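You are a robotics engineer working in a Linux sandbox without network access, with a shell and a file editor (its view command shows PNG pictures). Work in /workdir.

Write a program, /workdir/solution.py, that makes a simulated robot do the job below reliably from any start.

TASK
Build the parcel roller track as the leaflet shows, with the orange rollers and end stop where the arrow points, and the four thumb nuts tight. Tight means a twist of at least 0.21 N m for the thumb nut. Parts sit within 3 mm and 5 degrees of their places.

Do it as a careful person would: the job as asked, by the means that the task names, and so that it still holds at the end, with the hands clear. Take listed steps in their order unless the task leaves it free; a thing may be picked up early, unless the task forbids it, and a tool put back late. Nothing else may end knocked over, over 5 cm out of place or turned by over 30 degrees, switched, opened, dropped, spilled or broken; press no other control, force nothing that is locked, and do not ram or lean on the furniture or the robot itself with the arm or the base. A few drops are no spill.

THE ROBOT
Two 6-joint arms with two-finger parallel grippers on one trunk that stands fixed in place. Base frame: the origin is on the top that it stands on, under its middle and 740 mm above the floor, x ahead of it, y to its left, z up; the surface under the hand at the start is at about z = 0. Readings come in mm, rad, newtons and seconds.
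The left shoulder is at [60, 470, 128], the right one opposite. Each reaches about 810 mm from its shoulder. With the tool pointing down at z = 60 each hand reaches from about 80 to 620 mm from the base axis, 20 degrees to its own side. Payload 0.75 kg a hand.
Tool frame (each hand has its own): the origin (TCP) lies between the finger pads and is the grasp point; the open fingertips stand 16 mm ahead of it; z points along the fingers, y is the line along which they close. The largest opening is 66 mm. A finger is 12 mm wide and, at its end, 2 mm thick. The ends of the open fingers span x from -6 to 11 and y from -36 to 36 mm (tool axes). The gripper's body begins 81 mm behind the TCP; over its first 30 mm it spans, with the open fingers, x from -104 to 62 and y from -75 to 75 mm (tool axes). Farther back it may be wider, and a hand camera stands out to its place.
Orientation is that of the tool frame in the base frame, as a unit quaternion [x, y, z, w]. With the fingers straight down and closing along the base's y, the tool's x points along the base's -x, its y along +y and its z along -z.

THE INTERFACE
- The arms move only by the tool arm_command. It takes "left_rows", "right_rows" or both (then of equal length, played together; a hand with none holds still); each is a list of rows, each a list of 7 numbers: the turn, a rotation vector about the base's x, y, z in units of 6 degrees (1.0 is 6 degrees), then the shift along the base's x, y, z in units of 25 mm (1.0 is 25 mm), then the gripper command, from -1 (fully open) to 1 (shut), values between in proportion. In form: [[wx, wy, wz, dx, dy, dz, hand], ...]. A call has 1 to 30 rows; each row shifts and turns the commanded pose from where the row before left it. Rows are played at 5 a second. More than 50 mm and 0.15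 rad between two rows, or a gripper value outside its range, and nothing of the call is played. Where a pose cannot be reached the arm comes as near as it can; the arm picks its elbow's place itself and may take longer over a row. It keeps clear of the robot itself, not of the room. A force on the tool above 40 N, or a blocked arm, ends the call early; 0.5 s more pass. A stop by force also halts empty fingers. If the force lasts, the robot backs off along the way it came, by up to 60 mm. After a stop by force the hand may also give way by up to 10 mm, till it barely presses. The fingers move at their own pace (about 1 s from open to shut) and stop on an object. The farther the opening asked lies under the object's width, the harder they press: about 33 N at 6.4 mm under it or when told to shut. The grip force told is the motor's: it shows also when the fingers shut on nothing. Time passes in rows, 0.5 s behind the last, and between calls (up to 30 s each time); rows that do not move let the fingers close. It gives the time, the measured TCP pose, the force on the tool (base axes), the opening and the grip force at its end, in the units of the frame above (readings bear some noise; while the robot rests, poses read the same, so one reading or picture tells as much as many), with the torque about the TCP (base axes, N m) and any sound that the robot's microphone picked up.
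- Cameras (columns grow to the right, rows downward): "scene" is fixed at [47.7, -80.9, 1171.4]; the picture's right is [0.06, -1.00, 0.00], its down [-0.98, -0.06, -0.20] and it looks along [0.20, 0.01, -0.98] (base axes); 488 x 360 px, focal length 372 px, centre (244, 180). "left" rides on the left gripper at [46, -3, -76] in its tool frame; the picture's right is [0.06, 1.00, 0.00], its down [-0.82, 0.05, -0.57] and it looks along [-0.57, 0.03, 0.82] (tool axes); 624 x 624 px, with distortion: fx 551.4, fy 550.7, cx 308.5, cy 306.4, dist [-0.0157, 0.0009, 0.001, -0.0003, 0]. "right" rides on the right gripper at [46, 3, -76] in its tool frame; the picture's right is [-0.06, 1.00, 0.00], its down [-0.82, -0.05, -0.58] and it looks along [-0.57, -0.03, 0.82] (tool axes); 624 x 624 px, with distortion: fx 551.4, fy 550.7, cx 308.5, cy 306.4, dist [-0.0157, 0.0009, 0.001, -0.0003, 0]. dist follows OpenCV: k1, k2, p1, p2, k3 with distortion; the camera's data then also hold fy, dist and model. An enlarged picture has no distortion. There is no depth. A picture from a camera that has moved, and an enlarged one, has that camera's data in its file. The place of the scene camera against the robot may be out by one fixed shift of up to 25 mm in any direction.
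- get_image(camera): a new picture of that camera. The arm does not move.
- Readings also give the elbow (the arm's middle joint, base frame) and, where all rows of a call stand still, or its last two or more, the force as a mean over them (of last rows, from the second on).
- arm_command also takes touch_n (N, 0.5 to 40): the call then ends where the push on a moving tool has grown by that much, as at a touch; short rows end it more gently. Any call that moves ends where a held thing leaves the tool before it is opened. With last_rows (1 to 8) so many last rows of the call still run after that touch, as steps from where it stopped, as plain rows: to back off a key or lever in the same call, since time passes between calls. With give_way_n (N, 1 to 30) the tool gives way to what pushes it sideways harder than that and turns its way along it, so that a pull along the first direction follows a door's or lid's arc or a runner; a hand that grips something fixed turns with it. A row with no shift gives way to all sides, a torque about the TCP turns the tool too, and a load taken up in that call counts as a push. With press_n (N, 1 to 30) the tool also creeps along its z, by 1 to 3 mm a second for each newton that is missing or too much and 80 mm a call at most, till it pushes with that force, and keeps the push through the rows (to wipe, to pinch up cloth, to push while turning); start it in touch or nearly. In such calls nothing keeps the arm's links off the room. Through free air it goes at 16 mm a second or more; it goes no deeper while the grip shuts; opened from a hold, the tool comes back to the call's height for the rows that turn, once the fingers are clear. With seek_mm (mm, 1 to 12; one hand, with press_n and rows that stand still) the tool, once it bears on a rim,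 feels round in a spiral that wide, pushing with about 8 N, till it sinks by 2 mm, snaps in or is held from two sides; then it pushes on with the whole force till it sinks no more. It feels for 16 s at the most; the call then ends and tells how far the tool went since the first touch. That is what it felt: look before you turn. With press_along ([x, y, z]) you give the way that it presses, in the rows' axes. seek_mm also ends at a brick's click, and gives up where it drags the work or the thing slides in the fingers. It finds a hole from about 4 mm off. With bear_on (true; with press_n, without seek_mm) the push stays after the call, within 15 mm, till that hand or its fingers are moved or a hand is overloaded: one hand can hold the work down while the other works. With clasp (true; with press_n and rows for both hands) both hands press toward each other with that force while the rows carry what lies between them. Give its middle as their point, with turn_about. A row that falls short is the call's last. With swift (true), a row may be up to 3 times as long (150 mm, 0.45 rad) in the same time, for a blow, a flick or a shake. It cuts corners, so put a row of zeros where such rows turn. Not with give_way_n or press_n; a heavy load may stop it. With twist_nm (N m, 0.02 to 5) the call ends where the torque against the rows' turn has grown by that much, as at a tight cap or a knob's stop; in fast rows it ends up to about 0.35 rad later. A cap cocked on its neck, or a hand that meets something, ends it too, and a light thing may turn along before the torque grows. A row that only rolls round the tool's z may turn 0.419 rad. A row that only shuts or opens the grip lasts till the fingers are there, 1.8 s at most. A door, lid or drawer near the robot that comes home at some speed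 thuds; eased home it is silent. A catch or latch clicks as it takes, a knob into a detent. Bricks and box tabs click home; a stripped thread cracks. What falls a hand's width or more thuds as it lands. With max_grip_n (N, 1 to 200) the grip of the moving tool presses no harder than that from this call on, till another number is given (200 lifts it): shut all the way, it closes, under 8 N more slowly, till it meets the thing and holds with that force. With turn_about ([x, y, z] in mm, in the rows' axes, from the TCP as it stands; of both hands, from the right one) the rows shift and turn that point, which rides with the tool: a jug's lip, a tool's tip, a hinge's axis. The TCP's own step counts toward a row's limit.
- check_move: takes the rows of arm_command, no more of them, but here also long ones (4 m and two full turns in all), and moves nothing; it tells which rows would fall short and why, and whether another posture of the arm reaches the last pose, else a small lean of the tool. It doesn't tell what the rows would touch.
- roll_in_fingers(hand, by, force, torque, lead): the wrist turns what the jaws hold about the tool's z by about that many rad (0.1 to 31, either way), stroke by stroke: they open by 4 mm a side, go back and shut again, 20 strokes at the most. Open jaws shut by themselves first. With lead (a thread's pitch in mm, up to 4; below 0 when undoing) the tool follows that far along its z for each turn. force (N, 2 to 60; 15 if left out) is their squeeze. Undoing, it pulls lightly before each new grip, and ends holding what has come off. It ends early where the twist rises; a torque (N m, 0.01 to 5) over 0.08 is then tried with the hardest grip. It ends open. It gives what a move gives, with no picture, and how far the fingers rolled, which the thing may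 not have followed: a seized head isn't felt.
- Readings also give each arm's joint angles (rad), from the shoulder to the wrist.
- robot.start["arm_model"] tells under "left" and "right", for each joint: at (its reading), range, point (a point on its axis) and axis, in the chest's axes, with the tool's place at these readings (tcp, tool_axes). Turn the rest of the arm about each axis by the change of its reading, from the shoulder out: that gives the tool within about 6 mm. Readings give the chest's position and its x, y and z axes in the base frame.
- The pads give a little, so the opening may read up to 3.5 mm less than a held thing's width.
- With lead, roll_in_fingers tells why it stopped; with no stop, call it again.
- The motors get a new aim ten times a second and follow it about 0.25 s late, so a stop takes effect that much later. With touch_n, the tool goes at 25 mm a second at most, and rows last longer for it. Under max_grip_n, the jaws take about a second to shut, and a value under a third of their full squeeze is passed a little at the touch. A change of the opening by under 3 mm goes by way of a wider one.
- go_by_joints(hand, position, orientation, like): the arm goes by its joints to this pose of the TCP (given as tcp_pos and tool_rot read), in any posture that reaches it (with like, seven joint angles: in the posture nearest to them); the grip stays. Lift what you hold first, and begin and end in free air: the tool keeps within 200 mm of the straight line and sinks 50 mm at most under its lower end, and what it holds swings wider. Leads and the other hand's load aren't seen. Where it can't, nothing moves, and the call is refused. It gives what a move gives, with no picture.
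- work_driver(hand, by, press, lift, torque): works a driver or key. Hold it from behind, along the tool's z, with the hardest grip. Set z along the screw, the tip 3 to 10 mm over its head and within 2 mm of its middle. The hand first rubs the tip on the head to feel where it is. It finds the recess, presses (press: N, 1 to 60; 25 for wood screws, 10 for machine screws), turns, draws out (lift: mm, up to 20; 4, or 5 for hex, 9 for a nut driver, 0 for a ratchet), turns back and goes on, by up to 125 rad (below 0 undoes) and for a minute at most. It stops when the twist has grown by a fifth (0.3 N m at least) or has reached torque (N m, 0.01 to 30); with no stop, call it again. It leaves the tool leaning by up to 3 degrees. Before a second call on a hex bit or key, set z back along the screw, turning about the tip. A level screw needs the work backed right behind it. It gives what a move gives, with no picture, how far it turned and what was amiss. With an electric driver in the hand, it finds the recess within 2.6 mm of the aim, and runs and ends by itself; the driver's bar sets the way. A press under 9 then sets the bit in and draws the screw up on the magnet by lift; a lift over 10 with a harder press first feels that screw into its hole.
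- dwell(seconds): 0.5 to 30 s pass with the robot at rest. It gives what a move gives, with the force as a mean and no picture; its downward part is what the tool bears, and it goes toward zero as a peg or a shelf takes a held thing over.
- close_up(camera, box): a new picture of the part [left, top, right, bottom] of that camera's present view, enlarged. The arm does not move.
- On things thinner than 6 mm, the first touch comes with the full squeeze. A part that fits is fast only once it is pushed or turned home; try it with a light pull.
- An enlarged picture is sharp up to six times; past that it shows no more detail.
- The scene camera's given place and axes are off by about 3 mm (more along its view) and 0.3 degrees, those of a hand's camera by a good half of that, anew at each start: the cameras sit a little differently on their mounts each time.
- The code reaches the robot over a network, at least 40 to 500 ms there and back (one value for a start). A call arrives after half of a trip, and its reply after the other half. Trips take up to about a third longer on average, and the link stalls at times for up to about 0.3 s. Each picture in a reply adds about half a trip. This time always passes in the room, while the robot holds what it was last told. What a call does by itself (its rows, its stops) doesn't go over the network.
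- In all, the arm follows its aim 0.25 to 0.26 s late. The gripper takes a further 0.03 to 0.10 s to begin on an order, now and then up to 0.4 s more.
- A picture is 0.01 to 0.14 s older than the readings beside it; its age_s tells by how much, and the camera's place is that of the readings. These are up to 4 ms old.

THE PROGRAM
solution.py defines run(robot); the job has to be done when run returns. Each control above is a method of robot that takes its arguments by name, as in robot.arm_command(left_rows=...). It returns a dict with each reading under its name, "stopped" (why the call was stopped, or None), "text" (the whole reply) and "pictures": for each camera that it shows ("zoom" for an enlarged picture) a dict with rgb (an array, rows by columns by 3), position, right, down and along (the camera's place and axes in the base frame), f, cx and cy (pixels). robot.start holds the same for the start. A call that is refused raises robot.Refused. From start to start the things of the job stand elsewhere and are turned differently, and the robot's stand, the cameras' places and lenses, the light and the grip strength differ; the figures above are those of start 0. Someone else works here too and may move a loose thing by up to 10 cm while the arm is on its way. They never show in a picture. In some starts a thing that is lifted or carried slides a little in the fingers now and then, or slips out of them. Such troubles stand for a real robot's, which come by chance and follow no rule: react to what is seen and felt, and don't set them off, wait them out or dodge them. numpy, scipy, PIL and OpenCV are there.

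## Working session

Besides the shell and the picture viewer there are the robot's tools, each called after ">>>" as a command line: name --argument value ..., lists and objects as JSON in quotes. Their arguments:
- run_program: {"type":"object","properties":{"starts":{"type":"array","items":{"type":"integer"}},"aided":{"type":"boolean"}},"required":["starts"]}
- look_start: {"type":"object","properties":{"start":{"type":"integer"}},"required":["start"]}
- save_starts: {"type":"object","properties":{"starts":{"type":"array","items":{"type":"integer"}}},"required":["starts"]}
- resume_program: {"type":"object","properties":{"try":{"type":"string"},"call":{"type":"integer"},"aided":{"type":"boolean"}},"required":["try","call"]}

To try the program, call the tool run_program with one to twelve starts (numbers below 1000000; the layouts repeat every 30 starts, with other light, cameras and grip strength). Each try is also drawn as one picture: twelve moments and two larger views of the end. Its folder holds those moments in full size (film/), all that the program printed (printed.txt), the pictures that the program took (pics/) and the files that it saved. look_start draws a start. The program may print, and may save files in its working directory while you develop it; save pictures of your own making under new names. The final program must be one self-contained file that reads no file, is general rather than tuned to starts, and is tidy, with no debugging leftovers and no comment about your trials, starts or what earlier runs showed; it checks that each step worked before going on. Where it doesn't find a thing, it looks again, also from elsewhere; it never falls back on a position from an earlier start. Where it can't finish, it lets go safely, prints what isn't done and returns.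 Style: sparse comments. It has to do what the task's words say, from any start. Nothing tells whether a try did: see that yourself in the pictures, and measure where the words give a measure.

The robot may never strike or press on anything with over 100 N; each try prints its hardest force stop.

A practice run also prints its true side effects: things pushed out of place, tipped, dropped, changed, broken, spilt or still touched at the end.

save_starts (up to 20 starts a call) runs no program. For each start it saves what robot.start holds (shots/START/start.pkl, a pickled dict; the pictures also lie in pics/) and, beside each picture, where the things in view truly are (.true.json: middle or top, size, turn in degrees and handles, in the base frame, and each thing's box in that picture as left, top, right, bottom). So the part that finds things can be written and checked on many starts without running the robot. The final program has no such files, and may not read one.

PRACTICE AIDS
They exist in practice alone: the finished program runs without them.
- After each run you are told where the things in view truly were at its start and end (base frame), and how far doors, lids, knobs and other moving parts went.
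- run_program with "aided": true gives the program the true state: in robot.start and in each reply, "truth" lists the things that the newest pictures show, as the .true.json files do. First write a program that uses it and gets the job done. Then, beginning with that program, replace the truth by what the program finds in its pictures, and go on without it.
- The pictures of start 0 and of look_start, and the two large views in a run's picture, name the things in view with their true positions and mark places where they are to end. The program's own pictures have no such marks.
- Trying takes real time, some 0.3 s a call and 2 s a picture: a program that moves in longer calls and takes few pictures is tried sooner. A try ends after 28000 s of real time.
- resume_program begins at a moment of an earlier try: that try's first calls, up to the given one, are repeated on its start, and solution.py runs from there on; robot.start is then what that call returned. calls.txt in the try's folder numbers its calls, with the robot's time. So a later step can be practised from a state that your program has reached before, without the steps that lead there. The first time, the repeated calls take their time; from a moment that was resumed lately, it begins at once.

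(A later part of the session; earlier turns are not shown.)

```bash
        rays = self.rays(u) @ Tc[:3, :3].T
        depth, _, who = cast(Tc[:3, 3], rays, bodies)
        X = Tc[:3, 3] + rays * depth[:, None]
        colour = self.rgb[u[:, 1], u[:, 0]] + 1.
        tinted = colour / (white if white is not None else colour.mean())
        plain = (who < 0) & (abs(X[:, 0] - 280) < 280) & (abs(X[:, 1]) < 560) & (colour.min(1) > 12)
        plain &= np.ptp(tinted, axis=1) < (.35 if white is None else .18) * tinted.mean(1)
        if white is not None:
            plain &= tinted.mean(1) > .68
        if plain.sum() > 60 or white is None:
            colour = colour[plain if plain.any() else ...]
            level = colour.sum(1)
            white = np.median(colour[(level >= np.percentile(level, 55)) & (level <= np.percentile(level, 92))], 0)
        self.image = (self.rgb / white).astype(np.float32)
        return white

    def samples(self, Tc, bodies, wanted, gap=7):
        """Points on those edges of the wanted bodies that this picture should show."""
        found = [np.zeros((0, 14))]
        for i in wanted:
            shape, T = bodies[i]
            M = inv(Tc) @ T
            centre = apply(M, shape.middle)
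            reach = shape.size * self.f[0] / max(centre[2] - shape.size, 1)
            if centre[2] < -shape.size or centre[2] > shape.size and not self.within(self.pixels(centre), -1.5 * reach):
                continue
            spacing = np.clip(shape.size * self.f[0] / max(centre[2], 20) / 8, 2, gap)
            k = np.flatnonzero(shape.rank < self.f[0] / np.maximum(apply(M, shape.X)[:, 2], 20) * shape.step / spacing)
            X, out, shown, crease = shape.contour(k, inv(M)[:3, 3])
            Xc = apply(M, X)
            u = self.pixels(Xc)
            along = 10 * (self.pixels(apply(M, X + .1 * shape.tangent[k])) - u)
            n = unit(along[:, ::-1] * [1, -1])
            n *= np.sign(((self.pixels(apply(M, X + .1 * out)) - u) * n).sum(1, keepdims=True))
            keep = shown & (Xc[:, 2] > 20) & self.within(u) & (shape.rank[k] < norm(along) * shape.step[k] / spacing)
            found.append(np.c_[np.full(len(k), i), X, u, n, Xc[:, 2], crease, shape.E[k, 12:]][keep, :13] @ np.eye(13, 14))
        A = np.vstack(found)
        body, u, n, z, material, kind = A[:, 0], A[:, 4:6], A[:, 6:8], A[:, 8], A[:, 10], A[:, 11]
        off = n * np.maximum(2.5, .6 * self.f[0] / z)[:, None]
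        depth, met, who = (a.reshape(3, -1) for a in
                           cast(Tc[:3, 3], self.rays(np.vstack([u - off, u + off, u])) @ Tc[:3, :3].T, bodies))
        keep = (who[0] == body) & ((met[0] == material) | (kind == DECAL)) & ((met[1] == material) == (A[:, 9] > 0))
        keep &= (depth[2] > z - np.where(kind == ROD, 12, 4)) & ((depth[1] > z - 3) | (who[1] == body))
        S = dict(body=body.astype(int), X=A[:, 1:4], u=u, n=n, z=z, inner=material.astype(int), outer=met[1])
        return {name: a[keep] for name, a in S.items()}

    def match(self, S, u, reach):
        """Looks across each sample for its edge, up to reach pixels from u; gives the offsets and how well they fit."""
        R = int(np.ceil(reach.max()))
        k = np.arange(-R - 3, R + 4, dtype=np.float32)
        u, n = np.float32(u), np.float32(S['n'])
        P = sum(cv2.remap(self.image, u[:, :1] + n[:, :1] * k + a * n[:, 1:], u[:, 1:] + n[:, 1:] * k - a * n[:, :1],
                          cv2.INTER_LINEAR, borderMode=cv2.BORDER_REPLICATE) for a in (-1.2, 0, 1.2)) / 3
        slope = np.sqrt(((P[:, 2:] - P[:, :-2]) ** 2).sum(2)) / 2
        before, g, after = slope[:, 1:-3], slope[:, 2:-2], slope[:, 3:-1]
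        i, j = np.nonzero((g >= before) & (g > after) & (g > .012) & (abs(k[3:-3]) <= reach[:, None] + .5))
        inner, outer, beyond = S['inner'][i], S['outer'][i], traits(P[i, j + 6])
        fits = likeness(beyond, outer)
        distinct = (inner != outer) & (inner != STEEL) & (inner != HOLE) & (outer != STEEL)
        fits = np.where(distinct, np.maximum(fits, .3) * (1.05 - likeness(beyond, inner) * (1 - fits)),
                        np.maximum(fits, .3 * (inner == STEEL)))
        fits *= likeness(traits(P[i, j]), inner) * g[i, j] / (g[i, j] + .04)
        score = np.zeros(g.shape)
        score[i, j] = fits * np.exp(-.6 * (k[3:-3][j] / reach[i]) ** 2)
        i, j = np.arange(len(g)), score.argmax(1)
        a, b, c = before[i, j], g[i, j], after[i, j]
        return j - R + np.clip(.5 * (a - c) / np.minimum(a - 2 * b + c, -1e-6), -.5, .5), score[i, j] * (score[i, j] > .08)

    def best_shift(self, sets, reach):
        """Of several sets of samples, the one that a shift of up to reach pixels lays best on the picture."""
        step = int(np.clip(reach // 16, 2, 6))
        R = int(reach // step) + 1
        small = traits(cv2.resize(self.image, None, fx=1 / step, fy=1 / step, interpolation=cv2.INTER_AREA))
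        maps = [np.pad(likeness(small, m), R + 4, constant_values=.3) for m in range(HOLE)]
        best = (-1, 0, np.zeros(2))
        for index, S in enumerate(sets):
            k = np.flatnonzero((S['inner'] != S['outer']) & (S['inner'] != HOLE))
            k = k[::len(k) // 300 + 1]
            a, b = ((S['u'][k] + s * (step + 1) * S['n'][k] + .5) // step + 4 for s in (-1, 1))
            total = np.zeros((2 * R + 1,) * 2)
            for (x, y), (p, q), m in zip(a.astype(int), b.astype(int), S['inner'][k]):
                total += maps[m][y:y + 2 * R + 1, x:x + 2 * R + 1] * (1 - maps[m][q:q + 2 * R + 1, p:p + 2 * R + 1])
            total /= len(k) + 10
            if total.max() > best[0]:
                best = (total.max(), index, (np.array(np.unravel_index(total.argmax(), total.shape))[::-1] - R) * step)
        return best

    def from_above(self, Tc, xs, ys, z):
        """The picture laid on the level plane at height z, and where it covers that plane."""
        M = inv(Tc).astype(np.float32)
        Xc = np.float32(xs)[:, None, None] * M[:3, 0] + np.float32(ys)[None, :, None] * M[:3, 1] + (z * M[:3, 2] + M[:3, 3])
        u = self.pixels(Xc).astype(np.float32)
        return cv2.remap(self.image, u, None, cv2.INTER_LINEAR), self.within(u, 1) & (Xc[..., 2] > 30)


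def stitch(whole, tiles):
    """One large picture from enlarged parts of a fixed camera's view."""
    views = [View('scene', t) for t in tiles]
    f = views[0].f[0]
    corners = np.array([[(-v.c * f / v.f), ((v.size - v.c) * f / v.f)] for v in views])
    centre, size = -corners[:, 0].min(0), np.ptp(corners.reshape(-1, 2), axis=0).astype(int)
    rgb = np.zeros((size[1], size[0], 3), np.uint8)
    for v in [View('scene', whole)] + views:
        s = f / v.f[0]
        M = np.c_[s * np.eye(2), centre - s * v.c]
        cover = cv2.warpAffine(np.full(v.rgb.shape[:2], 255, np.uint8), M, tuple(size)) == 255
        rgb[cover] = cv2.warpAffine(v.rgb, M, tuple(size), flags=cv2.INTER_CUBIC, borderMode=cv2.BORDER_REPLICATE)[cover]
    return View('scene', dict(whole, rgb=rgb, f=f, fy=f, dist=None, cx=centre[0] + .5, cy=centre[1] + .5))
E
python3 - <<'E'
import re
s=open('/workdir/src/c_view.py').read()
s=s.replace("found = [np.zeros((0, 14))]","found = [np.zeros((0, 12))]").replace("shape.E[k, 12:]][keep, :13] @ np.eye(13, 14))","shape.E[k, 12:14]][keep])")
open('/workdir/src/c_view.py','w').write(s)
E
cat > src/d_arm.py <<'E'


# ---------------------------------------------------------------- the arms

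JOINTS = [0, 1, 3, 4, 5, 6]
# What is learnt about an arm, in groups of six: its joints' zeros, its foot, its sag, its camera's mount, and the rest.
ZERO, BASE, SAG, MOUNT, REST = (slice(6 * i, 6 * i + 6) for i in range(5))
ARM_DOUBT = np.r_[.03, .02, .025, .06, .05, .05, 2, 2, 2, .005, .005, .005, 0, .0006, .003, .008, .008, 0,
                  1.5, 1.5, 1.5, .004, .004, .004, .3, .3, .3, .001, .001, .001]
WEIGHTS = np.array([1., .9, .9]) * 9.81e-3


def finger_points():
    z = 16 - np.array([0, 3, 7, 11, 16, 22, 29, 37, 46, 56, 70, 85])
    x0, x1, y0, y1 = (np.interp(-z, -FINGER[:, 0], FINGER[:, i]) for i in range(1, 5))
    rim = [np.c_[x0 + (x1 - x0) * t, y, z] for y, n in ((y0, 3), (y1, 5)) for t in np.linspace(0, 1, n)]
    return np.vstack(rim)


FINGER_POINTS = finger_points()
PALM_BALLS = np.array([[0, y, -108, 35] for y in (-56, -19, 19, 56)] + [
    [-55, 0, -113, 35], [-96, 0, -113, 37], [46, 0, -80, 19], [0, 0, -155, 48], [0, 0, -205, 50]], float)


class Arm:
    def __init__(self, name, start):
        self.name, self.side = name, 1 if name == 'left' else -1
        model = start['arm_model'][name]
        point = np.array(model['point'], float)
        self.shoulder = point[1] + np.round(start['chest position'])
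        self.lengths = norm(point[3] - point[1]), norm(point[5] - point[3]), norm(model['tcp'] - point[5])
        self.bend = model['at'][3] - np.arccos(unit(point[3] - point[1]) @ unit(point[5] - point[3]))
        self.sign = np.where([1, 0, 0, 1, 0, 1], np.round(model['axis'][0][2]), 1)
        self.limits = np.array(model['range'])[JOINTS].T + [[.06], [-.06]]
        self.limits[0, [2, 3, 4]] = self.bend + .4, -1.6, .3
        self.limits[1, 3] = 1.6
        self.x = np.zeros(30)
        self.read(start)
        self.mount = inv(self.frames(self.a)[-1]) @ View(name, start['pictures'][name]).given
        self.command, self.squeeze = self.frames(self.a)[-1], -1.
        self.bias, self.friction = np.zeros(6), np.ones(6)
        self.held, self.last_seen = None, self.a

    def read(self, reply):
        """Joint angles that fit both the joint readings and the finer reading of the TCP."""
        a = np.array(reply[self.name + '_joint angles'])[JOINTS] * self.sign
        F = self.frames(a)
        T = pose(reply[self.name + '_tcp_pos'], Rotation.from_quat(reply[self.name + '_tool_rot']).as_matrix())
        w = 1 / np.array([.1, .1, .1, .001, .001, .001])
        J = inv(adjoint(F[-1])) @ self.twists(F) * w[:, None]
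        self.a = a + np.linalg.solve(J.T @ J + np.eye(6) / .0007 ** 2, J.T @ (w * log6(inv(F[-1]) @ T)))
        self.width = reply[self.name + '_grip_width']
        self.force = np.array(reply[self.name + '_force'])

    def frames(self, a):
        """The frames after the six joints, and the tool's, as the robot reckons them."""
        a = np.moveaxis(np.asarray(a), -1, 0)
        steps = [turn('y', a[1] + self.bend), shift(z=self.lengths[0]) @ turn('y', a[2] - self.bend),
                 shift(z=self.lengths[1]) @ turn('z', a[3]), turn('y', a[4]), turn('z', a[5]), shift(z=self.lengths[2])]
        F = [pose(self.shoulder) @ turn('z', a[0])]
        for step in steps:
            F.append(F[-1] @ step)
        return F

    def twists(self, F):
        axes = np.array([T[:3, i] for T, i in zip(F, (2, 1, 1, 2, 1, 2))])
        return np.c_[np.cross([T[:3, 3] for T in F[:6]], axes), axes].T

    def angles(self, T):
        upper, fore, hand = self.lengths
        w = T[..., :3, 3] - hand * T[..., :3, 2] - self.shoulder
        swing = np.arctan2(w[..., 1], w[..., 0])
        elbow = np.arccos(np.clip(((w * w).sum(-1) - upper ** 2 - fore ** 2) / (2 * upper * fore), -1, 1))
        lean = np.arctan2(norm(w[..., :2]), w[..., 2]) - np.arctan2(fore * np.sin(elbow), upper + fore * np.cos(elbow))
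        M = turn('y', -lean - elbow) @ turn('z', -swing) @ T
        return np.stack([swing, lean - self.bend, elbow + self.bend, np.arctan2(M[..., 1, 2], M[..., 0, 2]),
                         np.arccos(np.clip(M[..., 2, 2], -1, 1)), np.arctan2(M[..., 2, 1], -M[..., 2, 0])], -1)

    def loads(self, a):
        """Roughly, gravity's torque on each joint."""
        F = self.frames(a)
        p = [T[..., :3, 3] for T in F]
        masses = np.stack([(p[1] + p[2]) / 2, (p[2] + p[3]) / 2, .6 * p[3] + .4 * p[6]], -2)
        torque = []
        for i, (axis, first) in enumerate(zip((2, 1, 1, 2, 1, 2), (0, 0, 1, 2, 2, 2))):
            r = WEIGHTS[first:] @ (masses[..., first:, :] - p[i][..., None, :])
            torque.append(r[..., 0] * F[i][..., 1, axis] - r[..., 1] * F[i][..., 0, axis])
        return np.stack(torque, -1)

    def base(self):
        return pose(self.shoulder) @ exp6(self.x[BASE]) @ pose(-self.shoulder)

    def true_frames(self, a):
        B = self.base()
        F = [B @ T for T in self.frames(a + self.x[ZERO] + self.x[SAG] * self.loads(a))]
        return F[:-1] + [F[-1] @ exp6(self.x[REST])]

    def tool(self, a=None):
        """Where the tool truly is at these readings."""
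        return self.true_frames(self.a if a is None else a)[-1]

    def solve(self, T):
        """The readings at which the tool is truly at T."""
        a = self.angles(inv(self.base()) @ T @ inv(exp6(self.x[REST]))) - self.x[ZERO]
        return a - self.x[SAG] * self.loads(a)

    def room(self, a):
        """How far the joints are from their limits."""
        return np.minimum(a - self.limits[0], self.limits[1] - a).min(-1)

    def bodies(self, a=None):
        F = self.true_frames(self.a if a is None else a)
        fingers = [(FINGERS[s], F[6] @ shift(y=s * self.width / 2)) for s in FINGERS]
        return fingers + [(PALM, F[6]), (LINK, F[1]), (LINK, F[2]), (FOOT, pose(self.shoulder * [1, 1, 0]))]

    def balls(self, a):
        """Centres and radii of balls that cover the arm down to the palm."""
        F = self.true_frames(a)
        along = np.outer([0, 75, 150, 225], [0, 0, 1])
        centres = np.concatenate([apply(F[6], PALM_BALLS[:, :3]), apply(F[2], along), apply(F[1], along[2:])], -2)
        return centres, np.r_[PALM_BALLS[:, 3], 66, 46, 46, 46, 46, 46]
E
cat > src/e_world.py <<'E'


# ---------------------------------------------------------------- what is known

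def doubt(across, height, tilt, yaw):
    return np.array([across, across, height, tilt, tilt, yaw], float)


class Part:
    """A part, with its pose in its holder's frame: the table's (None), the bed's or a hand's."""

    def __init__(self, kind, index):
        self.kind, self.shape, self.index = kind, SHAPES[kind], index
        self.T, self.holder, self.lost, self.goal = np.eye(4), None, False, None


class World:
    """A Kalman filter over the errors of arms and cameras and the poses of all parts, fed with edges in pictures."""

    def __init__(self, start):
        self.arms = {name: Arm(name, start) for name in ('left', 'right')}
        for i, arm in enumerate(self.arms.values()):
            arm.index = 6 + 30 * i + np.arange(30)
        self.scene = np.zeros(6)
        self.P = np.diag(np.r_[doubt(15, 15, .006, .006), ARM_DOUBT, ARM_DOUBT] ** 2)
        self.parts, self.racks, self.whites = [], [], {}

    def of(self, *kinds):
        return [p for p in self.parts if p.kind in kinds]

    def add(self, kind):
        part = Part(kind, len(self.P) + np.arange(6))
        self.P = np.pad(self.P, (0, 6))
        self.parts.append(part)
        return part

    def put(self, part, T, holder, sigma):
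        """Sets a part's pose in the base frame afresh."""
        part.holder, part.lost = holder, False
        part.T = inv(self.frame(holder)[0]) @ T
        self.P[part.index] = self.P[:, part.index] = 0
        self.blur(part, sigma)

    def blur(self, part, sigma):
        """Adds doubt, given along the base's axes, to a part's pose."""
        R = self.where(part)[:3, :3]
        A = block_diag(R.T, R.T) * sigma
        if part.kind in ROLLERS + ROUND:
            A[3 if part.kind in ROLLERS else 5] = 0
        self.P[np.ix_(part.index, part.index)] += A @ A.T

    def frame(self, thing, postures=None):
        """A thing's pose, and how it moves with the filter's state."""
        G = np.zeros((6, len(self.P)))
        if thing is None:
            return np.eye(4), G
        if isinstance(thing, Part):
            T, G = self.frame(thing.holder, postures)
            T = T @ thing.T
            G[:, thing.index] = adjoint(T)
            return T, G
        a = postures[thing.name] if postures else thing.a
        F = thing.true_frames(a)
        J, i = thing.twists(F), thing.index
        G[:, i[ZERO]], G[:, i[SAG]] = J, J * thing.loads(a)
        G[:, i[BASE]], G[:, i[REST]] = adjoint(pose(thing.shoulder)), adjoint(F[-1])
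        return F[-1], G

    def where(self, thing, postures=None):
        if isinstance(thing, Part):
            return self.where(thing.holder, postures) @ thing.T
        return np.eye(4) if thing is None else thing.tool(postures[thing.name] if postures else None)

    def camera(self, view):
        if view.camera == 'scene':
            G = np.zeros((6, len(self.P)))
            G[:, :6] = adjoint(view.given)
            return view.given @ exp6(self.scene), G
        arm = self.arms[view.camera]
        T, G = self.frame(arm, view.postures)
        T = T @ arm.mount @ exp6(arm.x[MOUNT])
        G[:, arm.index[MOUNT]] = adjoint(T)
        return T, G

    def bodies(self, parts, postures=None):
        fixed = [(RACK, T) for T in self.racks] + [(MAST, np.eye(4))]
        arms = [b for name, arm in self.arms.items() for b in arm.bodies(postures[name] if postures else None)]
        return [(p.shape, self.where(p, postures)) for p in parts] + fixed + arms

    def known(self):
        return [p for p in self.parts if not p.lost]

    def accept(self, view):
        """Notes the arms' postures for a new picture, and balances its colours."""
        if view.camera in self.arms:
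            arm = self.arms[view.camera]
            a = arm.angles(view.given @ inv(arm.mount))
            arm.a = arm.a + wrap(a - arm.a)
        view.postures = {name: arm.a for name, arm in self.arms.items()}
        self.advance(view)
        self.whites[view.camera] = view.balance(self.camera(view)[0], self.bodies(self.known()), self.whites.get(view.camera))
        return view

    def advance(self, view):
        """What the arm model leaves unexplained changes as the arm moves."""
        for name, arm in self.arms.items():
            i, keep = arm.index[REST], np.exp(-norm(view.postures[name] - arm.last_seen) / .5 - .02)
            arm.x[REST] *= keep
            self.P[i] *= keep
            self.P[:, i] *= keep
            self.P[i, i] += (1 - keep ** 2) * ARM_DOUBT[REST] ** 2
            arm.last_seen = view.postures[name]

    def save(self):
        return self.P.copy(), self.scene.copy(), [a.x.copy() for a in self.arms.values()], [p.T for p in self.parts]

    def restore(self, saved):
        self.P, self.scene = saved[0].copy(), saved[1].copy()
        for arm, x in zip(self.arms.values(), saved[2]):
            arm.x = x.copy()
        for part, T in zip(self.parts, saved[3]):
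            part.T = T

    def nudge(self, dx):
        self.scene += dx[:6]
        for arm in self.arms.values():
            arm.x += dx[arm.index]
        for part in self.parts:
            part.T = part.T @ exp6(dx[part.index])

    def aim(self, view, reach=90):
        """Turns a hand camera that is still far off until the parts lie about where it shows them."""
        Tc, G = self.camera(view)
        parts = self.known()
        bodies = self.bodies(parts, view.postures)
        S = view.samples(Tc, bodies, range(len(parts)), 10)
        if len(S['u']) < 60:
            return
        rolls = DEG * np.arange(-6, 6.1, 2)
        sets = [dict(S, u=view.c + (S['u'] - view.c) @ turn('z', r)[:2, :2]) for r in rolls]
        sets = [{name: a[view.within(s['u'])] for name, a in s.items()} for s in sets]
        _, i, d = view.best_shift(sets, reach)
        # The shift tells where the middle of the parts lies in the picture, the roll how they are turned.
        centre = view.rays(S['u'].mean(0)[None])[0]
        z = S['z'].mean()
        seen = self.frame(parts[np.bincount(S['body']).argmax()], view.postures)[1]
        D = inv(adjoint(Tc)) @ (seen - G)
        H = np.array([[1 / z, 0, -centre[0] / z, 0, 1, 0], [0, 1 / z, -centre[1] / z, -1, 0, 0], [0, 0, 0, 0, 0, 1]]) @ D
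        gain = self.P @ H.T @ inv(H @ self.P @ H.T + np.diag([.008, .008, .025]) ** 2)
        self.nudge(gain @ np.r_[d / view.f, -rolls[i]])

    def observe(self, view, only=None, limit=6., learn=True):
        """Fits the parts to a picture. Gives for each part how many edge points should show and the share that do."""
        parts = self.known()
        Tc, Gc = self.camera(view)
        bodies = self.bodies(parts, view.postures)
        S = view.samples(Tc, bodies, [i for i, p in enumerate(parts) if only is None or p in only])
        counts = np.bincount(S['body'], minlength=len(parts))
        used = np.flatnonzero(counts >= 6)
        if not len(used):
            return {}
        S = {name: a[counts[S['body']] >= 6] for name, a in S.items()}
        rows = [np.flatnonzero(S['body'] == i) for i in used]
        Z = [inv(Tc) @ bodies[i][1] for i in used]
        D = np.vstack([inv(adjoint(bodies[i][1])) @ (self.frame(parts[i], view.postures)[1] - Gc) for i in used])
        shake = np.vstack([inv(adjoint(z)) for z in Z]) * doubt(.1, .1, .0003, .0003)
        slack = np.concatenate([doubt(.06, .06, .06 / bodies[i][0].size, .06 / bodies[i][0].size) for i in used])
        C = D @ self.P @ D.T + shake @ shake.T + np.diag(slack ** 2)
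        scale = view.f[0] / S['z']
        fine = np.maximum(.6, .12 * scale)
        y, u, J = np.zeros(len(C)), S['u'].copy(), np.zeros((len(scale), 6))
        valid, reach, post = np.ones(len(used)), None, C
        for stage in range(7):
            spread = np.zeros(len(u))
            for b, k in enumerate(rows):
                M = Z[b] @ exp6(y[6 * b:6 * b + 6])
                Xc = apply(M, S['X'][k])
                u[k] = view.pixels(Xc)
                g = S['n'][k] * view.f / Xc[:, 2:]
                g = np.c_[g, -(g * Xc[:, :2]).sum(1) / Xc[:, 2]] @ M[:3, :3]
                J[k] = np.c_[g, np.cross(S['X'][k], g)]
                spread[k] = np.sqrt(((J[k] @ C[6 * b:6 * b + 6, 6 * b:6 * b + 6]) * J[k]).sum(1))
            reach = np.clip(3 * spread + 2, 0, np.minimum(limit * scale + 2, 36)) if reach is None else .6 * reach
            final = (reach < 5 * fine).all() or stage == 6
            reach = np.maximum(reach, 4 * fine)
            offset, fit = view.match(S, u, reach)
            body = np.searchsorted(used, S['body'])
            step = np.zeros(len(C))
            for tight in .6, .4, .25, .18, .18, .18:
                r = offset - (J * step.reshape(-1, 6)[body]).sum(1)
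                share = np.array([((fit[k] > 0) & (abs(r[k]) < 1.5 * fine[k])).mean() for k in rows])
                if final and tight < .2:
                    valid = share > .35
                w = valid[body] * fit / (1 + (r / (tight * reach)) ** 2) ** 2 * .25 / fine ** 2
                A = block_diag(*[(J[k].T * w[k]) @ J[k] for k in rows])
                pull = np.concatenate([(J[k].T * w[k]) @ offset[k] for k in rows]) + A @ y
                keep = inv(np.eye(len(C)) + A @ C)
                step = C @ keep @ pull - y
            y += step
            if final:
                break
        if learn:
            PD = self.P @ D.T
            self.nudge(PD @ keep @ pull)
            self.P -= PD @ keep @ A @ PD.T
            self.P = (self.P + self.P.T) / 2
        view.fit = S, u, r, fit
        return {parts[i]: (len(k), s) for i, k, s in zip(used, rows, share)}
E
cat > src/f_find.py <<'E'


# ---------------------------------------------------------------- finding parts

AREA = (20, 690), (-560, 660)
CELL = 1.5


def ringed(name, x, y, gap, weight=1.):
    """A patch of a map that counts for a part, with a border that counts against it."""
    return [(name, -x, x, -y, y, weight),
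            (name, -x, x, y + gap, y + gap + 5, -.35 * weight), (name, -x, x, -y - gap - 5, -y - gap, -.35 * weight),
            (name, x + gap, x + gap + 5, -y, y, -.15 * weight), (name, -x - gap - 5, -x - gap, -y, y, -.15 * weight)]


def mirrored(name, x0, x1, y0, y1, weight):
    return [(name, x0, x1, y0, y1, weight / 2), (name, -x1, -x0, -y1, -y0, weight / 2)]


# For each kind: the turns to try, in degrees, and the patches (map, x from, x to, y from, y to, weight) that make its score.
TEMPLATES = {
    'bed': (range(0, 360, 4), [('red', -105, 50, -7, 7, .5), ('red', 55, 80, -16, 16, .3), ('red', 80, 104, -4, 4, .2),
                               ('red', -105, 45, 15, 30, -.5), ('red', -105, 45, -30, -15, -.5)]),
    'rail': (range(0, 180, 2), ringed('blue', 153, 6, 7)),
    'bar': (range(0, 180, 2), ringed('yellow', 153, 5, 6)),
    'stop': (range(0, 180, 5), mirrored('red', 34, 72, -6, 6, .7) + [('black', -26, 26, -9, 9, .3), ('red', -24, 24, -6, 6, -.7)]
             + mirrored('red', 34, 72, 13, 19, -.5)),
    'orange': (range(0, 180, 5), ringed('orange', 44, 7, 10)),
    'steel': (range(0, 180, 5), ringed('shiny', 44, 8, 10) + mirrored('cap', 45, 51, -6, 6, .6)),
    'nut': ([0], ringed('brass', 10, 10, 7)),
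    'spacer': ([0], ringed('dark', 6, 6, 7, 1.2)),
}
# A map's material, and two heights at which a part's footprint shows that material from any side.
FOOTPRINTS = {'red': (RED, 10, 10), 'blue': (BLUE, 4, 22), 'yellow': (YELLOW, 4, 15), 'black': (BLACK, 10, 22),
              'orange': (ORANGE, 22, 22), 'brass': (BRASS, 4, 15), 'dark': (BLACK, 4, 10), 'wood': (WOOD, 4, 4)}


class Plan:
    """A picture as maps of materials, seen from above."""

    def __init__(self, view, Tc, area=AREA):
        self.xs, self.ys = (np.arange(lo, hi, CELL) for lo, hi in area)
        self.view, self.Tc, self.layers, self.maps = view, Tc, {}, {}

    def layer(self, z):
        if z not in self.layers:
            image, covered = self.view.from_above(self.Tc, self.xs, self.ys, z)
            self.layers[z] = traits(image), covered
        return self.layers[z]

    def material(self, m, z):
        seen, covered = self.layer(z)
        return likeness(seen, m, (.07, .07, .06)) * covered

    def map(self, name):
        if name in FOOTPRINTS and name not in self.maps:
            m, low, high = FOOTPRINTS[name]
            self.maps[name] = np.minimum(self.material(m, low), self.material(m, high))
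        elif name not in self.maps:
            (red, blue, level), covered = self.layer(22)
            plain = np.exp(-(np.maximum(red, 0) / .16) ** 2 - (np.minimum(blue, 0) / .2) ** 2) * (red > -.3) * covered
            window = np.ones((7, 7), np.uint8)
            high, low = cv2.dilate(level, window), cv2.erode(level, window)
            self.maps['shiny'] = plain * np.clip(((high - low) / (high + .1) - .1) / .2, 0, 1) * (level > .25)
            self.maps['cap'] = np.clip((cv2.morphologyEx(level, cv2.MORPH_CLOSE, window) / (level + .1) - 1), 0, 1) * covered
        return np.float32(self.maps[name])

    def at(self, name, X):
        i, j = (np.clip(((v - axis[0]) / CELL).round().astype(int), 0, len(axis) - 1) for v, axis in zip(X.T, (self.xs, self.ys)))
        return self.map(name)[i, j]

    def proposals(self, kind, least=.3, most=14):
        """Likely poses on the table, the best first."""
        turns, patches = TEMPLATES[kind]
        seeds = np.argwhere(cv2.blur(self.map(patches[0][0]), (5, 5))[::1, ::1] > (-1 if kind in ('stop', 'nut') else .3))
        if kind in ('stop', 'nut'):
            seeds = np.argwhere(cv2.blur(self.map('black' if kind == 'stop' else 'brass'), (9, 9)) > .4)
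        seeds = seeds[seeds.sum(1) % 2 == 0] if len(seeds) > 8000 else seeds
        if not len(seeds):
            return []
        best, angle = np.zeros(len(seeds)), np.zeros(len(seeds))
        size = int(np.hypot(len(self.xs), len(self.ys))) + 1
        for degrees in turns:
            R = turn('z', degrees * DEG)[:2, :2]
            p = seeds @ R
            reach = np.array([max(abs(v) for q in patches for v in q[i:i + 2]) for i in (1, 3)]) / CELL + 3
            origin = np.floor(p.min(0) - reach)
            size = (p.max(0) + reach - origin).astype(int) + 1
            M = np.c_[R[::-1, ::-1], (R @ origin)[::-1]]
            i, j = (p - origin).round().astype(int).T
            sums, score = {}, 0
            for name, *box, weight in patches:
                if name not in sums:
                    sums[name] = cv2.integral(cv2.warpAffine(self.map(name), M, tuple(size[::-1]),
                                                             flags=cv2.WARP_INVERSE_MAP), sdepth=cv2.CV_32F)
                x0, x1, y0, y1 = np.round(np.array(box) / CELL).astype(int) + [0, 1, 0, 1]
                s = sums[name]
                score += weight * (s[i + x1, j + y1] - s[i + x0, j + y1] - s[i + x1, j + y0] + s[i + x0, j + y0]) / (x1 - x0) / (y1 - y0)
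            angle[score > best] = degrees * DEG
            best = np.maximum(best, score)
        X, found = np.c_[self.xs[seeds[:, 0]], self.ys[seeds[:, 1]]], []
        while best.max() > least and len(found) < most:
            k = best.argmax()
            found.append((flat(*X[k], 0, angle[k]), best[k]))
            d = abs((X - X[k]) @ found[-1][0][:2, :2])
            best[(d < [.25 * SHAPES[kind].size + 9, 13]).all(1)] = 0
        return found
E
cat > dev/lib.py <<'E'
import glob,pickle,time,sys
exec(''.join(open(f).read() for f in sorted(glob.glob('/workdir/src/*.py'))))
sys.path.insert(0,'/workdir/dev'); from mont import mont
np.set_printoptions(precision=2,suppress=True,linewidth=200)
NM={'track bed':'bed','notched rail':'rail','guide bar':'bar','spacer':'spacer','end stop':'stop','steel roller':'steel','brake roller':'orange','thumb nut':'nut'}
def draw(v,sc=1.5):
    im=cv2.resize(v.rgb[:,:,::-1],None,fx=sc,fy=sc,interpolation=cv2.INTER_CUBIC)
    if hasattr(v,'fit'):
        S,U,r,fit=v.fit
        for u,a,b in zip(U,r,fit): cv2.circle(im,tuple(np.round(((u+.5)*sc-.5)*16).astype(int)),16,(0,0,255) if b==0 else (0,255,0) if abs(a)<1 else (255,0,255),-1,cv2.LINE_AA,4)
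    return im
E
cat > dev/t1.py <<'E'
exec(open('/workdir/dev/lib.py').read())
for n in eval(sys.argv[1]):
    D=pickle.load(open('runs/009_start%d/log.pkl'%n,'rb')); L=D['log']; W=World(D['start'])
    for a in W.arms.values(): a.read(L[0]['read'])
    t=time.time(); v=W.accept(stitch(L[0]['pic'],[l['pic'] for l in L if l['tag']=='tile'])); Pn=Plan(v,W.camera(v)[0]); print(n,v.size,W.whites,'%.2f'%(time.time()-t))
    tr=D['start']['truth']
    for k in COUNT:
        t=time.time(); R=Pn.proposals(k); out=[]
        for T,s in R:
            d=[norm(T[:2,3]-x['centre'][:2]) for x in tr if NM[x['name']]==k]
            out.append('%s%.2f(%d,%d)'%('*' if d and min(d)<30 else '',s,*T[:2,3]))
        print('  ',k,'%.1fs'%(time.time()-t),' '.join(out))
    cv2.imwrite('view/a.png',mont([(255*Pn.map(m)[::-1,::-1,None].repeat(3,2)).astype(np.uint8) for m in ('shiny','cap','brass','dark','orange','red')],2))
E
python3 dev/t1.py "[13,3,28,0]"
```

```text
13 [1176  934] {'scene': array([106., 121., 125.])} 1.24
   bed 0.4s *1.00(314,32) 0.71(314,88) 0.60(317,-23) 0.51(318,-80) 0.50(305,142) 0.47(507,29) 0.46(501,-32) 0.37(330,-36) 0.36(303,-45)
   rail 0.4s *0.96(408,251) *0.76(335,-212) 0.69(356,250) 0.69(459,254) 0.57(386,-221) *0.55(284,-200) 0.53(509,256) 0.52(306,248) 0.45(438,-231) 0.41(234,-192) 0.37(257,247) 0.36(558,257) 0.32(177,-171) 0.31(459,-222)
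   bar 0.4s *0.96(342,302) *0.85(377,-278) 0.70(293,301) 0.67(326,-278) 0.67(392,304) 0.58(428,-278) 0.53(243,299) 0.49(441,305) 0.46(275,-278) 0.44(477,-279) 0.38(192,296) 0.34(489,311) 0.31(224,-278) 0.30(528,-279)
   stop 0.5s *0.93(507,0) 0.50(521,1) *0.45(494,1) 0.33(249,143) 0.31(246,128) 0.30(125,349) 0.30(104,400) 0.30(150,299) 0.30(107,349) 0.30(119,397) 0.30(144,335) 0.30(89,277) 0.30(107,307) 0.30(156,383)
   orange 0.1s *1.00(333,401) *0.98(335,-395) 0.63(336,-422) 0.62(332,374) 0.59(332,428) *0.59(333,-368) 0.56(434,-495) 0.55(429,-470) 0.41(593,-152) 0.36(344,442) 0.35(326,-438) 0.35(345,-356) 0.33(341,-447) 0.33(326,-342)
   steel 1.1s *1.16(390,401) *1.16(273,401) *1.14(450,401) 1.03(401,-392) 0.86(378,173) 0.84(390,-126) *0.84(275,-392) 0.80(515,556) 0.79(467,556) 0.79(576,557) 0.77(45,-66) 0.77(609,557) 0.77(611,-89) 0.76(546,206)
   nut 0.0s *0.82(558,332) 0.81(465,116) 0.80(503,-110) 0.79(443,34) 0.62(197,295) 0.61(471,308) 0.60(252,-279) 0.58(329,304) 0.57(225,296) 0.57(519,-279) 0.57(380,301) 0.57(279,-279) 0.56(429,302) 0.56(281,298)
   spacer 0.0s *1.11(150,2) *1.10(438,197) 1.06(621,-72) 1.05(590,-50) 1.02(606,-195) 1.01(603,-60) 0.82(585,53) 0.81(29,-101) 0.80(600,44) 0.74(261,-117) 0.72(219,17) 0.70(381,-114) 0.70(183,482) 0.68(38,-380)
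3 [1173 1036] {'scene': array([136. , 143.5, 139. ])} 1.28
   bed 0.3s *1.00(222,25) 0.71(228,-29) 0.61(216,79) 0.53(234,-83) 0.50(210,137) 0.48(489,37) 0.47(480,-21) 0.38(200,110) 0.36(227,106)
   rail 0.5s *0.98(380,277) *0.92(348,-207) 0.71(432,277) 0.71(327,278) 0.70(402,-206) 0.65(299,-209) 0.53(482,274) 0.51(278,278) 0.49(476,-204) 0.49(249,-209) 0.37(531,277) 0.36(191,-213) 0.35(228,278)
   bar 0.5s *0.97(326,-258) *0.96(351,328) 0.69(374,-254) 0.68(278,-263) 0.68(302,329) 0.67(401,325) 0.53(422,-249) 0.53(230,-267) 0.52(252,331) 0.51(450,323) 0.38(470,-245) 0.37(182,-273) 0.36(204,335) 0.36(500,322)
   stop 0.3s *0.97(486,5) *0.52(473,4) *0.47(500,4) 0.30(111,449) 0.30(38,532) 0.30(86,436) 0.30(69,467) 0.30(48,488) 0.30(57,506) 0.30(90,518) 0.30(54,431) 0.30(74,517) 0.30(87,419) 0.30(102,461)
   orange 0.1s *1.00(311,-363) *1.00(314,427) 0.63(312,454) 0.62(312,-336) *0.60(312,-390) *0.59(312,400) 0.36(318,479) 0.35(324,-321) *0.35(324,-405) *0.33(324,386) 0.33(300,466) 0.31(305,-416)
   steel 1.2s *1.19(254,427) *1.17(369,428) *1.07(255,-360) *1.04(428,427) *1.00(375,-360) 0.83(638,559) 0.82(35,19) 0.81(347,559) 0.79(428,559) 0.79(392,559) 0.79(458,559) 0.79(320,559) 0.77(494,559) 0.77(527,559)
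   nut 0.0s 0.86(386,-23) 0.86(377,164) 0.83(375,-92) *0.83(540,409) 0.57(455,-251) 0.56(230,329) 0.56(479,320) 0.55(251,329) 0.54(204,-266) 0.54(294,332) 0.53(378,325) 0.53(419,323) 0.53(362,-258) 0.53(387,-251)
   spacer 0.0s *1.18(426,-93) *1.18(395,61) 1.12(572,-131) 1.05(579,5) 1.03(564,0) 0.89(561,98) 0.87(270,179) 0.87(54,-357) 0.82(338,-407) 0.81(296,-407) 0.75(302,-107) 0.74(278,-407) 0.70(87,653) 0.70(167,-455)
28 [1290  931] {'scene': array([200., 205., 199.])} 1.29
   bed 0.3s *1.00(188,-24) 0.70(185,-80) 0.60(188,31) 0.50(479,31) 0.50(189,88) 0.50(492,-24) 0.37(201,43) 0.35(174,55) 0.31(491,38)
   rail 0.4s *0.90(359,-210) *0.89(345,248) 0.69(431,-212) 0.64(399,242) 0.63(308,-209) 0.61(297,256) 0.47(486,-213) 0.47(249,262) 0.46(447,235) 0.46(258,-207) 0.33(201,269) 0.32(495,229) 0.32(198,-206)
   bar 0.4s *0.93(309,181) *0.89(462,-276) 0.66(512,-278) 0.65(357,175) 0.65(260,184) 0.61(413,-275) 0.51(407,172) 0.50(561,-281) 0.50(210,187) 0.46(363,-275) 0.35(611,-282) 0.35(458,169) 0.34(162,191)
   stop 0.4s *0.97(489,2) *0.53(476,1) 0.51(167,103) *0.48(501,8) 0.47(179,109) 0.46(159,89) 0.41(191,115) 0.36(143,115) 0.33(138,89) 0.32(212,106) 0.30(285,-345) 0.30(270,-321) 0.30(282,-315) 0.30(297,-339)
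   orange 0.1s *1.00(312,413) 0.61(314,440) *0.60(312,386) 0.36(302,449) 0.34(303,361) *0.34(324,374) 0.31(590,-93)
   steel 0.8s *1.17(431,412) *1.09(378,-372) *1.07(369,410) *1.05(257,412) 0.91(636,527) 0.81(182,523) 0.81(602,-11) 0.80(531,188) 0.79(494,526) 0.79(44,-20) 0.79(464,526) 0.79(351,524) 0.79(324,524) 0.78(128,130)
   nut 0.0s 0.82(435,-36) 0.81(470,-161) *0.80(554,320) 0.75(548,385) 0.62(189,187) 0.60(434,169) 0.57(362,178) 0.57(267,181) 0.57(311,178) 0.57(251,182) 0.57(347,178) 0.56(204,190) 0.56(411,170) 0.56(396,175)
   spacer 0.0s *1.17(309,14) *1.16(344,-107) 1.07(599,-113) 1.07(614,25) 1.06(584,13) 0.93(597,17) 0.93(575,109) 0.89(255,-393) 0.82(252,122) 0.80(591,119) 0.78(32,76) 0.76(248,-164) 0.73(176,-218) 0.73(32,1)
0 [1083  593] {'scene': array([138., 143., 141.])} 0.47
   bed 0.4s *1.00(228,1) 0.71(218,-53) 0.60(237,55) 0.53(210,-107) 0.50(248,110) 0.47(467,53) 0.47(480,-3) 0.36(257,85) 0.36(230,88)
   rail 0.4s *0.96(317,241) *0.88(339,-213) 0.72(371,241) 0.71(264,244) 0.70(395,-221) 0.64(290,-209) 0.51(420,239) 0.50(215,244) 0.50(468,-230) 0.46(221,-200) 0.36(476,236) 0.36(165,248)
   bar 0.4s *0.97(392,-273) *0.97(366,296) 0.69(318,292) 0.69(342,-275) 0.68(414,301) 0.68(441,-273) 0.53(491,-275) 0.53(269,289) 0.53(293,-275) 0.52(464,302) 0.38(243,-273) 0.38(540,-273) 0.37(221,284) 0.37(513,305)
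   stop 0.4s *0.97(476,25) *0.50(462,23) *0.45(488,31) 0.30(108,464) 0.30(42,473) 0.30(45,509) 0.30(89,397) 0.30(149,451) 0.30(54,443) 0.30(56,475) 0.30(77,391) 0.30(122,472) 0.30(123,500) 0.30(135,-456)
   orange 0.1s *1.00(324,-389) *1.00(327,401) 0.62(326,428) *0.60(323,-362) 0.59(321,-416) *0.59(324,374) 0.36(335,358) 0.36(311,-348) 0.34(314,445)
   steel 0.8s *1.18(267,401) *1.16(383,403) *1.06(266,-386) *1.05(443,400) *0.95(386,-386) 0.87(591,536) 0.86(143,-398) 0.82(144,389) 0.80(342,536) 0.79(228,536) 0.78(378,536) 0.78(270,536) 0.78(309,536) 0.78(42,2)
   nut 0.0s 0.86(408,155) 0.84(365,-98) *0.84(504,158) 0.84(498,-366) 0.55(492,308) 0.54(269,-278) 0.51(519,-279) 0.51(396,296) 0.51(245,284) 0.51(438,299) 0.50(453,299) 0.50(248,-278) 0.50(380,295) 0.50(414,302)
   spacer 0.0s *1.18(495,-312) 1.15(587,-164) *1.04(366,62) 1.02(596,-29) 1.02(576,-30) 0.88(288,-429) 0.87(573,68) 0.83(347,-431) 0.83(315,134) 0.73(195,155) 0.69(465,41) 0.69(491,7) 0.66(30,29) 0.65(54,-384)
```

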